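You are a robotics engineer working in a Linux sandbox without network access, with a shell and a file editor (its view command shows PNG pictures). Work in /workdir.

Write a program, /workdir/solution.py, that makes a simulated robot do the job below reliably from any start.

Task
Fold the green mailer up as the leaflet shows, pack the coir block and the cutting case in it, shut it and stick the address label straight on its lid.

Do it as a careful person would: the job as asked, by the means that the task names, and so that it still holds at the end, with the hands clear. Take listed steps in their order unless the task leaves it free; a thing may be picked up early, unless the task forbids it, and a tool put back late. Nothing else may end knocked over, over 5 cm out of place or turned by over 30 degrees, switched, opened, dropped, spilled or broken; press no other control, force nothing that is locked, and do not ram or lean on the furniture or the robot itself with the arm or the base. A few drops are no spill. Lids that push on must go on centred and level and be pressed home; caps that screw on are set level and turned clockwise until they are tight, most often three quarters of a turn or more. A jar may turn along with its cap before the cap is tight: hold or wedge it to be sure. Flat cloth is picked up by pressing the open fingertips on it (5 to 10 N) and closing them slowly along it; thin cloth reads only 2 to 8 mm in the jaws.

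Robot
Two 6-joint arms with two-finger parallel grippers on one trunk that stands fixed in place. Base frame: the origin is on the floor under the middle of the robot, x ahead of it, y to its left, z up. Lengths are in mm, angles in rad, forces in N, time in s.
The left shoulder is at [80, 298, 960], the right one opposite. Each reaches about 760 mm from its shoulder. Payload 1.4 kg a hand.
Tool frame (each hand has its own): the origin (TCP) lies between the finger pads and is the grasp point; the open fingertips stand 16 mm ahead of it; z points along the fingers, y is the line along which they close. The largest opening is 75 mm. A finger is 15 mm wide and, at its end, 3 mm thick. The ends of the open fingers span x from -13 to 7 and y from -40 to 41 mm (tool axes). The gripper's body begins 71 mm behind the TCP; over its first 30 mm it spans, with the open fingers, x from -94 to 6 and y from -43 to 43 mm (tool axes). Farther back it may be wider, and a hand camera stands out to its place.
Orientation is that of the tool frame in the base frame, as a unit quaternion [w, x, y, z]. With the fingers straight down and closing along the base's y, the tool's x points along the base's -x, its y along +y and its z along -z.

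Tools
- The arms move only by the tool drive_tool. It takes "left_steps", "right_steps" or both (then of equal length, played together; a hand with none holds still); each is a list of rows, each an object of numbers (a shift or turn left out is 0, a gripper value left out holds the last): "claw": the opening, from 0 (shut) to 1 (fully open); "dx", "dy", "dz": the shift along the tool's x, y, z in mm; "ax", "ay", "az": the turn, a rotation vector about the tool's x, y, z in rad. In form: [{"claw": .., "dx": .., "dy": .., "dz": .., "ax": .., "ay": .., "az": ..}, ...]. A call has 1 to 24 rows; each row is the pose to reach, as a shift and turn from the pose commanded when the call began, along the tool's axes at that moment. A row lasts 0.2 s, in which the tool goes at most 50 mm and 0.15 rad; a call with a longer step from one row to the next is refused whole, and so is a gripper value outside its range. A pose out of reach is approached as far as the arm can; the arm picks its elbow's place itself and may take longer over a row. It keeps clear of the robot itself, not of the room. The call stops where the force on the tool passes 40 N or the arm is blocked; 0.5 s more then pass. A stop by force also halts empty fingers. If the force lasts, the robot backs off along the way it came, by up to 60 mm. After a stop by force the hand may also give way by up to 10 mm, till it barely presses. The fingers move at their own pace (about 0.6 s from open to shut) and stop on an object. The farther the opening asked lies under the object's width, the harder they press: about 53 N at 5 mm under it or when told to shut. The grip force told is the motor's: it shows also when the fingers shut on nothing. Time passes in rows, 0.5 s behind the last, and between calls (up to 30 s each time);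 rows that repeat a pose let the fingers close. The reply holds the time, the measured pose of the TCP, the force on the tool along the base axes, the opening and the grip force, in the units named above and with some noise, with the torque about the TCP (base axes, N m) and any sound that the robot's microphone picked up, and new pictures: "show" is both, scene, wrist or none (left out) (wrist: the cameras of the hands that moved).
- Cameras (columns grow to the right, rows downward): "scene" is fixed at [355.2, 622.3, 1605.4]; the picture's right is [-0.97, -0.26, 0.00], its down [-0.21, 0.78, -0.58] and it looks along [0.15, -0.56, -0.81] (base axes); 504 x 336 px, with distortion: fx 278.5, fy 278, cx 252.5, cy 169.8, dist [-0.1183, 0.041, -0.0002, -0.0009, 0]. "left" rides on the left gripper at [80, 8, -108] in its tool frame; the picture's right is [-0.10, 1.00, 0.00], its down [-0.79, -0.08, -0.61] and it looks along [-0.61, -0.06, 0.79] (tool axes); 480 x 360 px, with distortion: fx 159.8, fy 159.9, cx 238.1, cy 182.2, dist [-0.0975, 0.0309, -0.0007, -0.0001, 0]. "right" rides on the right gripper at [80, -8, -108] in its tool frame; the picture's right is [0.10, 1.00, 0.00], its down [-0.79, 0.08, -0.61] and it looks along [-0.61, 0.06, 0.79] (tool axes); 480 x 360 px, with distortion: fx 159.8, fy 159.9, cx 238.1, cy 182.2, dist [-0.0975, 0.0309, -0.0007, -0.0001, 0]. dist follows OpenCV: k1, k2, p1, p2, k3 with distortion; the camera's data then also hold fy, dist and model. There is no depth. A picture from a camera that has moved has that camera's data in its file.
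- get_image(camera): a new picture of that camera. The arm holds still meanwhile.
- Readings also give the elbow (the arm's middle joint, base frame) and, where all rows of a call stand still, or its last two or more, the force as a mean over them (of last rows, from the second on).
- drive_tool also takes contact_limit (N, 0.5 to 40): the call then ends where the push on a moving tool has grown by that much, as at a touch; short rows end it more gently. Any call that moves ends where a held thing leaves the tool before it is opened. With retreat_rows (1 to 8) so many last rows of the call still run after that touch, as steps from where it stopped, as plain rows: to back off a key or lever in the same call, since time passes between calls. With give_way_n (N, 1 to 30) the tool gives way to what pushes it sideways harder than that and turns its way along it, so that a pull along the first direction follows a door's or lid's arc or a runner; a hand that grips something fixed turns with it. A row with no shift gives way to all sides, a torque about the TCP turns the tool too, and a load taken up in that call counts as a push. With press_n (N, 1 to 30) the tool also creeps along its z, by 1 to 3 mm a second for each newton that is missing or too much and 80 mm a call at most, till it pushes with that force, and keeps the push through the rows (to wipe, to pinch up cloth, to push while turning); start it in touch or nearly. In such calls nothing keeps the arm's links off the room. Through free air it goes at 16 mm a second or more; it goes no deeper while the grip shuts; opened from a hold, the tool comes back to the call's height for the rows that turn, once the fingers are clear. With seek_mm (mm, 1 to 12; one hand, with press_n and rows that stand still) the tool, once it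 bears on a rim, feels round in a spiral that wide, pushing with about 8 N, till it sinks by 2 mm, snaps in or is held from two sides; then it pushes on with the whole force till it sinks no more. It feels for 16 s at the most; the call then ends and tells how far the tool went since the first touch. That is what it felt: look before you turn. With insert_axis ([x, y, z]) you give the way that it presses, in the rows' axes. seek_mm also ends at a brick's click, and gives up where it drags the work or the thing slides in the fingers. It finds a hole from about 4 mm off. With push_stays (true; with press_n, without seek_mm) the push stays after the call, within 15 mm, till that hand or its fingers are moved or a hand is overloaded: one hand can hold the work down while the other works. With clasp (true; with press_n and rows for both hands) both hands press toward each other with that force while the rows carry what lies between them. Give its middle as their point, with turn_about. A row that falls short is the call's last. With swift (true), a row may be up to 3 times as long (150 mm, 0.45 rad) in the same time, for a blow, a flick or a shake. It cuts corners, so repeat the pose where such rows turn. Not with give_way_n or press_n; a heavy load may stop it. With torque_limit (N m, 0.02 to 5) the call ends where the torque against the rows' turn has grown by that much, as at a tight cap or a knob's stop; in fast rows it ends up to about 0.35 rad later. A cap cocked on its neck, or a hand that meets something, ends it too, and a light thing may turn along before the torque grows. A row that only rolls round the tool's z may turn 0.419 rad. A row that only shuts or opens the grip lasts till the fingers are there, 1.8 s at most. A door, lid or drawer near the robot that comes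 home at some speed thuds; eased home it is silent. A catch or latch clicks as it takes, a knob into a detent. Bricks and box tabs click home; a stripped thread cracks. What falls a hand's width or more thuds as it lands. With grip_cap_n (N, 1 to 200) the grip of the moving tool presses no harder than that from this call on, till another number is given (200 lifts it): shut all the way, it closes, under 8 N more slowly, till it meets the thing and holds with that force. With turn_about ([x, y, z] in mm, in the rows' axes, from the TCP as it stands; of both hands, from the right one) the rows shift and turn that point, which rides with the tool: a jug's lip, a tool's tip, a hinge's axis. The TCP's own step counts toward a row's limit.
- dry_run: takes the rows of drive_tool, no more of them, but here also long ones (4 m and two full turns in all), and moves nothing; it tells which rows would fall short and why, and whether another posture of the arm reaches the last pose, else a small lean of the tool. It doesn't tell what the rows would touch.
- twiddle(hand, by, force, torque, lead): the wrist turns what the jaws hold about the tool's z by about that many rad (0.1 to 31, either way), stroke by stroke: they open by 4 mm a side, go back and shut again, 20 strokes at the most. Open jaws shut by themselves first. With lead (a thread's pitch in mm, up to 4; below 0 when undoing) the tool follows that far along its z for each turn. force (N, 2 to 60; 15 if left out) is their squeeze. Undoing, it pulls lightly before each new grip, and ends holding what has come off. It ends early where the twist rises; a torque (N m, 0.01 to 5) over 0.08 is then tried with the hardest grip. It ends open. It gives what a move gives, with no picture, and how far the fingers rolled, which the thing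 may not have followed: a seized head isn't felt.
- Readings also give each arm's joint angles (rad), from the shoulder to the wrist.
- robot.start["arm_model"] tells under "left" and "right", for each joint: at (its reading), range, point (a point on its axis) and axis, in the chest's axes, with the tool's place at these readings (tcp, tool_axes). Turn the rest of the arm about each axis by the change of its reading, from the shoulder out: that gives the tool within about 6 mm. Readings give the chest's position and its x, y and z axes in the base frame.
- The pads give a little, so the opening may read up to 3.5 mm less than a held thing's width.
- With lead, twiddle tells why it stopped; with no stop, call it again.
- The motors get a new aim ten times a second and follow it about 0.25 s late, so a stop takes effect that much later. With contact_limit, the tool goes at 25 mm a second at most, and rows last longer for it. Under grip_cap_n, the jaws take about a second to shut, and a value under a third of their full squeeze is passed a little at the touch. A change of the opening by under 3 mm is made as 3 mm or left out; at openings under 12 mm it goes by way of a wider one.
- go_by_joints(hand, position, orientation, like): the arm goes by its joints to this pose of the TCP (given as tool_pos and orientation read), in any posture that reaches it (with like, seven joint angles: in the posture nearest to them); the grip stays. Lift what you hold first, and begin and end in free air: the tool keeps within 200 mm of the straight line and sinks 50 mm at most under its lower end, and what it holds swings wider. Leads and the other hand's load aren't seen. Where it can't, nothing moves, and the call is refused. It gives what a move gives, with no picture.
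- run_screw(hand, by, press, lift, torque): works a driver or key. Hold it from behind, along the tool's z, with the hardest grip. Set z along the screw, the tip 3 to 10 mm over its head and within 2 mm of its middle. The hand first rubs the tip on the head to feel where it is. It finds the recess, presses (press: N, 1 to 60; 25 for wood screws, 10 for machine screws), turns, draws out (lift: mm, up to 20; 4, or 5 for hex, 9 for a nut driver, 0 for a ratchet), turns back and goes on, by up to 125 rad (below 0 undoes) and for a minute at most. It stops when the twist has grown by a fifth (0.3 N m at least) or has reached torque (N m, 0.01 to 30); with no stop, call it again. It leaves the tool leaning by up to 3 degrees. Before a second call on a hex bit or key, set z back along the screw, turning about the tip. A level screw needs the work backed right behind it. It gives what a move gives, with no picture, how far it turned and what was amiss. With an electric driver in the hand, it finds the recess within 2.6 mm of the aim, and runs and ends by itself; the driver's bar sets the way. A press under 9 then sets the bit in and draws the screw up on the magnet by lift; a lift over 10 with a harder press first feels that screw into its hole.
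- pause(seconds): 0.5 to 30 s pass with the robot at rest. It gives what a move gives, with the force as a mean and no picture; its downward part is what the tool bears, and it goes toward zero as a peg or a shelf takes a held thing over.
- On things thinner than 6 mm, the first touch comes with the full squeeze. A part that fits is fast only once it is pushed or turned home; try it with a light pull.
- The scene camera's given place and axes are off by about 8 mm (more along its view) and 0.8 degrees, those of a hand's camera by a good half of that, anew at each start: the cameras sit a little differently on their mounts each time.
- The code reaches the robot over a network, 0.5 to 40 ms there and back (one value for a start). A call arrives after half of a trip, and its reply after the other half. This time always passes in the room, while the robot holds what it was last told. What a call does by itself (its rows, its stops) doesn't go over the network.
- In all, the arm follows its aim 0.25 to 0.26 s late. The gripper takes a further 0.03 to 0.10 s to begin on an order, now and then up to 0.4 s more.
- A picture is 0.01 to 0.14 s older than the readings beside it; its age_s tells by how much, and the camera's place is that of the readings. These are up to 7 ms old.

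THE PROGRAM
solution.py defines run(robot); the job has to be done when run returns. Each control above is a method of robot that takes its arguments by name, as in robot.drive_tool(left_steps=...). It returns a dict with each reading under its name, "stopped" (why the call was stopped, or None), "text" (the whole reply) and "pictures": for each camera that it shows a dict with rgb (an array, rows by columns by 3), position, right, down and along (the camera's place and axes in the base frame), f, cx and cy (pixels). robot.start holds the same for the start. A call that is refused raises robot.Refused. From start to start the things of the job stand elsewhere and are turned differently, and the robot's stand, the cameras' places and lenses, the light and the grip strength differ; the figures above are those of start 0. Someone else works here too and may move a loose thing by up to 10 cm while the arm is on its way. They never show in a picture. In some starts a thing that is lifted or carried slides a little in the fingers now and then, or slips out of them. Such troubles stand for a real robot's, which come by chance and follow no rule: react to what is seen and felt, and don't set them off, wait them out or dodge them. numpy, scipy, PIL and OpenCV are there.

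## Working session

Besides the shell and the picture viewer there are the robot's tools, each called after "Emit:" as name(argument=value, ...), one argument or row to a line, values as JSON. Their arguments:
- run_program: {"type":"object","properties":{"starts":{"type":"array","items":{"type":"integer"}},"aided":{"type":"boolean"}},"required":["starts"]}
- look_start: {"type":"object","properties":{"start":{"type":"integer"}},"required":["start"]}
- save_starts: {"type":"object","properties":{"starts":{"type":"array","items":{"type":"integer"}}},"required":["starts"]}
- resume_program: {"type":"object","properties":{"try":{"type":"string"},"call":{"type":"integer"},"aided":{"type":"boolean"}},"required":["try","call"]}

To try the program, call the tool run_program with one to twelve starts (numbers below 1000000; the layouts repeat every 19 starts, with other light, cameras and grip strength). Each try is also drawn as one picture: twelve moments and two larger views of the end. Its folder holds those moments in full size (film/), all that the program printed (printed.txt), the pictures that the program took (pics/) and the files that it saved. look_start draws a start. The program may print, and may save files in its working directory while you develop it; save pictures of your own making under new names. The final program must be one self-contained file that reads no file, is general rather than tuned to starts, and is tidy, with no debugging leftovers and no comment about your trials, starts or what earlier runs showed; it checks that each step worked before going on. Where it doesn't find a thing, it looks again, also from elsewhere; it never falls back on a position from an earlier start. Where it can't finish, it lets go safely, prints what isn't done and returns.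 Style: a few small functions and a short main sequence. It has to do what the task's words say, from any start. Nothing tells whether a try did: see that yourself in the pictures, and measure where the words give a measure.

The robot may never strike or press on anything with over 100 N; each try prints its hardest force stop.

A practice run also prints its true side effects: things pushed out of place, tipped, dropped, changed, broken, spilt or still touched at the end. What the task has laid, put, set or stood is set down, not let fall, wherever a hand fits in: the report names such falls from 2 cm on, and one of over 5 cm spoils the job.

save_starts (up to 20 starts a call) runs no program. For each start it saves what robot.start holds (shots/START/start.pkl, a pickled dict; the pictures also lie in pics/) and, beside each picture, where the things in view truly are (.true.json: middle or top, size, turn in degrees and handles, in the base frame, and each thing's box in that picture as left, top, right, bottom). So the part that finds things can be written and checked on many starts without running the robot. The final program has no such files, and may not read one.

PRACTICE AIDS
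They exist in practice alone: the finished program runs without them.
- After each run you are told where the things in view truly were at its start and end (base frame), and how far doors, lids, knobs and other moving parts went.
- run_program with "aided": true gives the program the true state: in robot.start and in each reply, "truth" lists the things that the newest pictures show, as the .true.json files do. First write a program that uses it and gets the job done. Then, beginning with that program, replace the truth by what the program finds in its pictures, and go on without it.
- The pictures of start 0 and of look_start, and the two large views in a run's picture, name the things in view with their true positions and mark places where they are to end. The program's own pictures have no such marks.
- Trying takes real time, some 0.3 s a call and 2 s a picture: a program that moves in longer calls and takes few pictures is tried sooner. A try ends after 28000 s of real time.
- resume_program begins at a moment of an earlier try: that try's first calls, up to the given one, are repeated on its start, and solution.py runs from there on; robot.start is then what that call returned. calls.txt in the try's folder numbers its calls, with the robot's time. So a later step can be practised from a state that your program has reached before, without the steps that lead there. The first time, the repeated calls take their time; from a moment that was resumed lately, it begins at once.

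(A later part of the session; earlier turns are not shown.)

View /workdir/tmp/c.png

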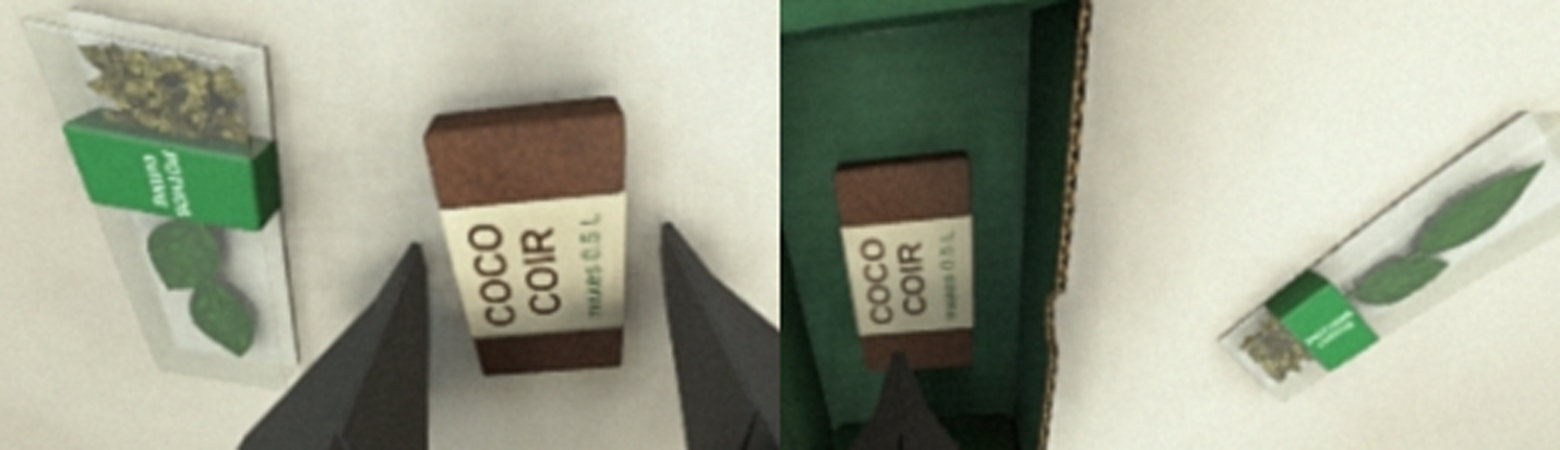

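```bash
cd /workdir; ls; wc -l *.py
```

```text
__pycache__
box.py
dry.py
kin2.py
lib.py
ll
log.txt
mot.py
mot2.py
opt.py
pics
runs
scan.py
sheet.py
shots
solution.py
start0
steps.py
tmp
vis.py
   32 box.py
   48 dry.py
   33 kin2.py
   99 lib.py
  141 mot.py
  150 mot2.py
   49 opt.py
   19 scan.py
   19 sheet.py
   11 solution.py
  169 steps.py
   73 vis.py
  843 total
```

```bash
cd /workdir; cat lib.py kin2.py mot2.py
```

```text
import numpy as np, pickle, sys, os, json
from scipy.spatial.transform import Rotation as Rot
np.set_printoptions(precision=1,suppress=True,linewidth=200)
def Rq(q): return Rot.from_quat([q[1],q[2],q[3],q[0]]).as_matrix()
def qR(R):
    q=Rot.from_matrix(R).as_quat(); return [float(q[3]),float(q[0]),float(q[1]),float(q[2])]
def rv(v): return Rot.from_rotvec(v).as_matrix()
def lg(R): return Rot.from_matrix(R).as_rotvec()
def Rx(a): return rv([np.radians(a),0,0])
def Ry(a): return rv([0,np.radians(a),0])
def Rz(a): return rv([0,0,np.radians(a)])
def V(*a): return np.array(a,float)
DOWN=np.diag([-1.,1,-1])
class Kin:
    def __init__(s,m,chest=(0,0,960)):
        k=[0,1,3,4,5,6]
        s.at=np.array(m['at'])[k]; s.rng=np.array(m['range'])[k]; s.pt=np.array(m['point'])[k]+chest
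        s.ax=np.array(m['axis'])[k]; s.ax/=np.linalg.norm(s.ax,axis=1)[:,None]
        s.tcp=np.array(m['tcp'])+chest; s.R=Rot.from_matrix(np.array(m['tool_axes']).T).as_matrix()
    def fk(s,q):
        R=np.eye(3); t=np.zeros(3); P=[];A=[]
        for i in range(6):
            P.append(R@s.pt[i]+t); A.append(R@s.ax[i])
            a=s.ax[i]; th=q[i]-s.at[i]; K=np.array([[0,-a[2],a[1]],[a[2],0,-a[0]],[-a[1],a[0],0]])
            r=np.eye(3)+np.sin(th)*K+(1-np.cos(th))*K@K
            t=t+R@(s.pt[i]-r@s.pt[i]); R=R@r
        return R@s.tcp+t,R@s.R,np.array(P),np.array(A)
    def ik(s,p,R,q=None):
        q=np.array(q if q is not None else [s.at[0],0.8,1.2,1.0,1.57,0.])
        for it in range(60):
            p0,R0,P,A=s.fk(q); e=np.r_[p-p0,200*lg(R@R0.T)]
            if np.linalg.norm(e)<0.1: break
            J=np.vstack([np.cross(A,p0-P).T,200*A.T])
            dq=np.linalg.solve(J.T@J+100*np.eye(6),J.T@e); dq*=min(1,0.4/abs(dq).max())
            q=np.clip(q+dq,s.rng[:,0],s.rng[:,1])
        return q,np.linalg.norm(e)
class Bot:
    def __init__(s,robot):
        s.r=robot; s.last=robot.start; s.n=0; s.log=open('log.txt','w'); s.truth={}
        s.cmd={h:s.meas(h) for h in('left','right')}
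        s.take(robot.start)
    def p(s,*a): print(*a,file=s.log,flush=True)
    def meas(s,h): return np.array(s.last[h+'_tool_pos']),Rq(s.last[h+'_orientation'])
    def take(s,r):
        if 'left_tool_pos' in r: s.last=r
        for t in r.get('truth',[]): s.truth[t['name'].replace('green mailer ','')]=t
    def call(s,name,**kw):
        r=getattr(s.r,name)(**kw); s.n+=1; s.take(r)
        extra=[l for l in r['text'].split('\n') if not l.startswith(('left_','right_','chest','time_s','pictures','truth')) and 'joints allow' not in l]
        s.extra=extra
        return r
    def angles(s,r=None):
        r=r or s.last
        return {t['name'].replace('green mailer ','').replace('right ','R').replace('left ','L'):t['now'] for t in r.get('truth',[]) if 'now' in t and abs(t['now'])>2.5}
    def path(s,paths,claw=None,step=30,rot=0.1,**kw):
        """paths: {hand:[(p,R),...]} waypoints of equal count"""
        rows={h:[] for h in paths}; cur=dict(s.cmd)
        for i in range(len(next(iter(paths.values())))):
            n=1
            for h in paths:
                p,R=paths[h][i]; n=max(n,int(np.ceil(max(np.linalg.norm(p-cur[h][0])/step,np.linalg.norm(lg(cur[h][1].T@R))/rot))))
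            for h in paths:
                p,R=paths[h][i]; p0,R0=cur[h]; w=lg(R0.T@R)
                rows[h]+=[(p0+(p-p0)*(k+1)/n,R0@rv(w*(k+1)/n)) for k in range(n)]; cur[h]=(np.array(p,float),R)
        N=len(next(iter(rows.values())))
        for a in range(0,N,24):
            k=dict(kw)
            if a+24<N: k.pop('show',None)
            for h in paths:
                p0,R0=s.cmd[h]
                k[h+'_steps']=[dict(zip(('dx','dy','dz','ax','ay','az'),map(float,np.r_[R0.T@(p-p0),lg(R0.T@R)]))) for p,R in rows[h][a:a+24]]
                c=claw.get(h) if isinstance(claw,dict) else claw
                if c is not None: k[h+'_steps'][0]['claw']=c
            r=s.call('drive_tool',**k)
            for h in paths:
                if r['stopped']:
                    pts=[s.cmd[h]]+rows[h][a:a+24]; m=s.meas(h)[0]; best=None
                    for (p0,R0),(p1,R1) in zip(pts,pts[1:]):
                        d=p1-p0; f=np.clip((m-p0)@d/max(d@d,1e-6),0,1); c=p0+f*d
                        if best is None or np.linalg.norm(c-m)<best[0]: best=(np.linalg.norm(c-m),c,R0@rv(f*lg(R0.T@R1)))
                    s.cmd[h]=best[1:]
                else: s.cmd[h]=rows[h][a:a+24][-1]
                s.p(s.n,h[0],'cmd',s.cmd[h][0],'d',s.meas(h)[0]-s.cmd[h][0],'r',np.degrees(lg(s.meas(h)[1]@s.cmd[h][1].T)),'F',np.array(r[h+'_contact_force']),'w',r[h+'_width'],s.angles(r) if 'show' in k else '',*[e[:150] for e in s.extra])
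            if r['stopped']: break
        return r
    def go(s,h,p,R=None,**kw): return s.path({h:[(np.array(p,float),s.cmd[h][1] if R is None else R)]},**kw)
    def by(s,h,d,**kw): return s.go(h,s.cmd[h][0]+d,**kw)
    def settle(s,h,p,R=None,tol=1.0,n=4,mask=(1,1,1),**kw):
        for i in range(n):
            e=(p-s.meas(h)[0])*mask
            if np.linalg.norm(e)<tol: break
            Rn=s.cmd[h][1] if R is None else R@s.meas(h)[1].T@s.cmd[h][1]
            s.go(h,s.cmd[h][0]+e,Rn,**kw)
    def pic(s,c):
        r=s.call('get_image',camera=c); s.p(s.n,'pic',c,s.angles(r)); return r['pictures'][c]
    def save(s,name='state'):
        pickle.dump((s.cmd,s.n,s.truth),open(name+'.pkl','wb')); s.p('SAVED',name,s.n)
    def load(s,f):
        s.cmd,s.n,s.truth=pickle.load(open(f,'rb'))
from lib import *
UPPER,FORE,NECK,WRIST=264.,252.3,74.,V(-44,0,-166.6)
LO=np.radians([-150,-88,3,-74,-88,-118]); HI=np.radians([150,118,161,102,88,118])
def base(s): return V(60,300*s,960)
def rot(k,a):
    a=np.asarray(a,float); R=np.zeros(a.shape+(3,3)); i,j=(k+1)%3,(k+2)%3
    R[...,k,k]=1; R[...,i,i]=R[...,j,j]=np.cos(a); R[...,j,i]=np.sin(a); R[...,i,j]=-np.sin(a); return R
def fk(s,q):
    q=np.asarray(q); A=rot(2,q[...,0]); pts=[base(s)+0*A[...,0]]; pts.append(pts[0]+20*A[...,0]); F=A
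    for k,l in ((1,UPPER),(2,FORE),(3,NECK)):
        F=F@rot(1,q[...,k]); pts.append(pts[-1]+l*F[...,2])
    R=F@rot(0,q[...,4])@rot(2,q[...,5])
    axes=[A[...,2],A[...,1],A[...,1],A[...,1],F[...,0],R[...,2]]
    return pts[-1]-R@WRIST,R,np.stack(pts+pts[-1:],-2),np.stack(axes,-2)
def ik(s,p,R):
    w=p+R@WRIST-base(s); q0=np.arctan2(w[...,1],w[...,0]); T=rot(2,-q0)@R; z=T[...,2]
    d=np.arctan2(z[...,0],z[...,2])%(2*np.pi); q4=-np.arcsin(z[...,1].clip(-1,1))
    r=np.hypot(w[...,0],w[...,1])-20-NECK*np.sin(d); h=w[...,2]-NECK*np.cos(d)
    c=(r*r+h*h-UPPER**2-FORE**2)/(2*UPPER*FORE); q2=np.arccos(c.clip(-1,1))-np.maximum(c-1,0)
    q1=np.arctan2(r,h)-np.arctan2(FORE*np.sin(q2),UPPER+FORE*np.cos(q2))
    T=rot(0,-q4)@rot(1,-d)@T
    return np.stack([q0,q1,q2,d-q1-q2,q4,np.arctan2(T[...,1,0],T[...,0,0])],-1)
def margin(q): return np.degrees(np.minimum(q-LO,HI-q))
def room(s,q):
    p,R,P,_=fk(s,q); X=np.stack([p+R@V(84,0,-116),p+R@V(-36,0,-57),p+R@V(-20,0,-4),P[...,4,:]],-2)
    return (np.hypot((X[...,0]-159).clip(0),(abs(X[...,2]-824.5)-23.5).clip(0))-V(24,76,52,40)).min(-1)
if __name__=='__main__':
    for n in (0,3,7):
        st=pickle.load(open(f'/workdir/shots/{n}/start.pkl','rb'))
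        for h,s in (('left',1),('right',-1)):
            k=Kin(st['arm_model'][h])
            for q in (k.at,V(.3,.9,1.3,-.5,1.,1.2),V(-.3,.5,2,.5,2.5,-1.5)):
                p,R=k.fk(q)[:2]; m=ik(s,p,R); print(h,np.degrees(q),np.degrees(m),np.linalg.norm(fk(s,m)[0]-p).round(3))
from kin2 import *
LAG=V(4,14,10,11,8,9)/1000
KP=V(80,80,80,10,10,10)*1000
TIP=V(0,0,16); X,Y,Z=np.eye(3)
sin=lambda a: np.sin(np.radians(a)); cos=lambda a: np.cos(np.radians(a))
norm=np.linalg.norm
def unit(v): return np.array(v,float)/norm(v)
def tool(z,x):
    z=unit(z); x=unit(np.array(x,float)-z*(np.array(x,float)@z)); return np.array([x,np.cross(z,x),z]).T
def aim(lu=0,lv=0,yaw=0): return rv(np.radians([-lv,lu,0]))@Rz(yaw)@DOWN
def W(p=None,R=None,F=(0,0,0),gap=None,T=(0,0,0)): return dict(p=p,R=R,F=np.array(F,float),gap=gap,T=np.array(T,float))
class Arm:
    def __init__(s,h,st):
        s.h=h; s.s=1 if h=='left' else -1; s.off=np.zeros(6); s.B=np.eye(3); s.t=np.zeros(3); s.read(st)
        s.qc=s.q.copy(); s.qd=s.q.copy(); s.dir=np.zeros(6); s.push=np.zeros(3); s.gap=75.
    def read(s,r):
        s.q=ik(s.s,np.array(r[s.h+'_tool_pos']),Rq(r[s.h+'_orientation'])); s.width=r[s.h+'_width']; s.F=np.array(r[s.h+'_contact_force'])
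    def tip(s,q=None):
        p,R=fk(s.s,(s.q if q is None else q)+s.off)[:2]; return s.B@(p+R@TIP)+s.t,s.B@R
    @property
    def goal(s): return s.tip(s.qd)
    def joints(s,p,R): return ik(s.s,(p-R@TIP-s.t)@s.B,s.B.T@R)-s.off
    def solve(s,p,R):
        q=s.joints(p,R)
        if margin(q).min()<0 and not Rig.dry: raise RuntimeError(f'{s.h} cannot reach {p} {q*57.3}')
        return q
    lever=np.zeros(3); T=np.zeros(3)
    def jac(s,q):
        p,R,P,A=fk(s.s,q); return np.cross(A,p+R@(TIP+s.lever)-P)
    def felt(s): return np.linalg.lstsq(s.jac(s.q)/KP[:,None],s.qc-LAG*s.dir-s.q,rcond=None)[0]
class Rig(Bot):
    M=np.eye(3); C=np.zeros(3); dry=None; holder=None
    def __init__(s,robot):
        super().__init__(robot); s.A={h:Arm(h,robot.start) for h in('left','right')}; s.L,s.R=s.A['left'],s.A['right']
    def take(s,r):
        super().take(r)
        if hasattr(s,'A') and 'left_tool_pos' in r:
            for a in s.A.values(): a.read(r)
    def play(s,qs,tag='',**kw):
        """qs: {arm:[(q,F,gap)...]}"""
        rows={}
        for a,Q in qs.items():
            rows[a]=[]
            for q,F,gap,*T in Q:
                a.dir=np.clip(a.dir+(q-a.qd)/0.002,-1,1); a.qd=q; a.push=F; a.gap=gap; a.T=T[0] if T else np.zeros(3)
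                rows[a].append((np.clip(q+LAG*a.dir+(a.jac(q)@F+fk(a.s,q)[3]@a.T)/KP,LO+.01,HI-.01),gap))
        if s.dry: return s.dry(s,qs,tag)
        while True:
            fine={a:[] for a in qs}; prev={a:a.qc for a in qs}
            for i in range(len(next(iter(rows.values())))):
                n=1
                for a in qs:
                    (p0,R0),(p1,R1)=fk(a.s,prev[a])[:2],fk(a.s,rows[a][i][0])[:2]
                    n=max(n,int(max(norm(p1-p0)/46,norm(lg(R0.T@R1))/0.14))+1)
                for a in qs:
                    q,c=rows[a][i]; fine[a]+=[(prev[a]+(q-prev[a])*(j+1)/n,c) for j in range(n)]; prev[a]=q
            rows=fine; N=len(next(iter(rows.values()))); k=dict(kw); done=24
            if N>24: k.pop('show',None)
            for a in qs:
                p0,R0=fk(a.s,a.qc)[:2]; k[a.h+'_steps']=[]
                for qc,gap in rows[a][:24]:
                    p,R=fk(a.s,qc)[:2]; a.qc=qc
                    k[a.h+'_steps'].append(dict(zip(('dx','dy','dz','ax','ay','az','claw'),map(float,np.r_[R0.T@(p-p0),lg(R0.T@R),gap/75]))))
            r=s.call('drive_tool',**k)
            if r['stopped'] or N<=24:
                for a in qs:
                    p,R=a.tip(); g=a.goal
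                    if tag or r['stopped'] or s.extra: s.p(s.n,tag,a.h[0],s.loc(g[0]).round().astype(int),'d',(s.M.T@(p-g[0])).round().astype(int),'r',np.degrees(s.M.T@lg(R@g[1].T)).round().astype(int),'f',s.M.T@a.felt(),'w',round(a.width,1),*[e[:150] for e in s.extra])
                if 'show' in k: s.p('   ',s.state())
            if r['stopped']:
                if 'held thing left' not in r['stopped']: raise RuntimeError(r['stopped'])
                done=min(int(r['stopped'].split()[3]),N-1)
                for a in s.A.values():
                    if a not in qs: rows[a]=[(a.qc,a.gap)]*N
                    a.qc=a.q
                qs=rows
            if 'out of reach' in r['text']: raise RuntimeError('reach')
            if done>=N: s.save(str(s.n),0); return r
            rows={a:Q[done:] for a,Q in rows.items()}
    def state(s,r=None):
        r=r or s.last; t=[t for t in r.get('truth',[]) if t['name']=='green mailer']
        return ' '.join(f'{k.replace(" wall","")}:{v:.0f}' for k,v in s.angles(r).items())+(f' | box {np.array(t[0]["centre"]).astype(int)} {t[0]["yaw"]+90} tilt {t[0]["tilt"]}' if t else '')
    def pic(s,c):
        if s.dry: return
        r=s.call('get_image',camera=c); s.p(s.n,'pic',c,s.state(r)); return r['pictures'][c]
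    def pause(s,t):
        if not s.dry: s.call('pause',seconds=t); s.extra and s.p(s.n,'pause',*s.extra); s.save(str(s.n),0)
    def loc(s,p): return s.M.T@(p-s.C)
    def P(s,*a): return s.C+s.M@V(*a)
    def move(s,paths,step=25,rot=0.09,**kw):
        """waypoints W(...) in the box frame"""
        qs={a:[] for a in paths}; cur={a:(*a.goal,a.push,a.gap,a.T) for a in paths}
        for i in range(max(map(len,paths.values()))):
            n=1; nxt={}
            for a in paths:
                w=paths[a][min(i,len(paths[a])-1)]; p0,R0,F0,c0,T0=cur[a]
                p=p0 if w['p'] is None else s.C+s.M@np.array(w['p'],float); R=R0 if w['R'] is None else s.M@w['R']; F=s.M@w['F']
                nxt[a]=(p,R,F,c0 if w['gap'] is None else w['gap'],s.M@w['T'])
                n=max(n,int(np.ceil(max(norm(p-p0)/step,norm(lg(R0.T@R))/rot,norm(F-F0)/3,abs(nxt[a][3]-c0)/20)-0.02)))
            for a,(p,R,F,c,T) in nxt.items():
                p0,R0,F0,c0,T0=cur[a]; w=lg(R0.T@R)
                for t in np.arange(1,n+1)/n: qs[a].append((a.solve(p0+(p-p0)*t,R0@rv(w*t)),F0+(F-F0)*t,c0+(c-c0)*t,T0+(T-T0)*t))
            cur=nxt
        return s.play(qs,**kw)
    def go(s,a,*ws,**kw): return s.move({a:list(ws)},**kw)
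    def fly(s,goals,**kw):
        """joint-space move in free air"""
        Q={a:a.solve(s.C+s.M@np.array(w['p'],float),s.M@w['R']) for a,w in goals.items()}
        n=max(int(max(abs(Q[a]-a.qd)@V(.55,.55,.45,.25,.2,.1)/0.07,norm(Q[a]-a.qd)/0.11))+1 for a in goals)
        return s.play({a:[(a.qd+(Q[a]-a.qd)*t,np.zeros(3),a.gap if w['gap'] is None else w['gap']) for t in np.arange(1,n+1)/n] for a,w in goals.items()},**kw)
    def here(s,a): return s.loc(a.goal[0])
    def back(s,a,d,**kw):
        """draw back along the tool"""
        return s.go(a,W(),W(s.here(a)-d*(s.M.T@a.goal[1])[:,2]),**kw)
    def hold(s,a,p,R,side=(0,0),F=14,**kw):
        s.go(a,W(V(*p,30),R,gap=0),W((*p,3))); s.go(a,W(F=(0,0,-F)),W(F=(*side,-F)),**kw)
    def unhold(s,a,d=70,**kw):
        s.go(a,W(F=a.push*Z),W(),W(s.here(a)+(0,0,d)),**kw)
    def reach(s,a,n,tol=0.8,tries=4,most=3,**kw):
        """raise or lower the push along n (box frame) until the tip is at its goal along n"""
        nb=s.M@n
        for i in range(tries):
            e=(a.goal[0]-a.tip()[0])@nb
            if s.dry or abs(e)<tol: break
            j=a.jac(a.qd)@nb
            s.go(a,W(F=s.M.T@a.push+n*np.clip(e/(j@(j/KP)),-most,most)),**kw)
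    def save(s,name='state',say=1):
        if s.dry: return
        pickle.dump(({h:a.__dict__ for h,a in s.A.items()},s.n,s.truth,s.M,s.C,s.holder and s.holder.h,getattr(s,'press',None)),open(name+'.pkl','wb')); say and s.p('SAVED',name,s.n)
    def load(s,f):
        A,s.n,s.truth,s.M,s.C,h,s.press=pickle.load(open(f,'rb')); s.holder=s.A.get(h)
        for h in A: s.A[h].__dict__.update(A[h])
    def sync(s,*cams,dry=None):
        """box pose from truth"""
        if s.dry:
            if dry: s.C=V(*dry[:2],735); s.M=Rz(dry[2])
            return
        s.truth={}
        for c in cams or('scene',): s.pic(c)
        T=s.truth
        yaw=[np.arctan2(*(np.array(T[k]['axis'])[[1,0]]*g))+o for k,g,o in (('left outer wall',1,0),('right outer wall',-1,0),('front wall',1,-np.pi/2),('back wall',-1,-np.pi/2)) if k in T]
        loc={'left outer wall':(0,95.7),'right outer wall':(0,-95.7),'front wall':(-51.5,0),'back wall':(51.5,0)}
        M=rv([0,0,np.angle(np.exp(1j*np.array(yaw)).sum())])
        c=[np.array(T[k]['pivot'])-M@V(*loc[k],0) for k in loc if k in T]+([np.array(T['green mailer']['centre'])] if 'green mailer' in T else [])
        s.M=M; s.C=np.r_[np.mean(c,0)[:2],735]; s.p('sync',s.C,np.degrees(lg(M)[2]).round(1))
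def start0(b):
    b.L.off=V(-16.1,2.2,-2.5,26.6,-42.9,73.8)/1000; b.R.off=V(-4.1,11.3,-6.8,32,21.9,40.5)/1000
    for a,x in ((b.L,V(5.4,-2.5,-1.3,3.9,2.8,0.2)),(b.R,V(2.3,1.3,-0.3,-4,0,4.2))):
        a.B=rv(x[3:]/1000); a.t=V(463,121,735)+x[:3]-a.B@V(463,121,735)
    b.M=Rz(7.6); b.C=V(463,121,735)
```

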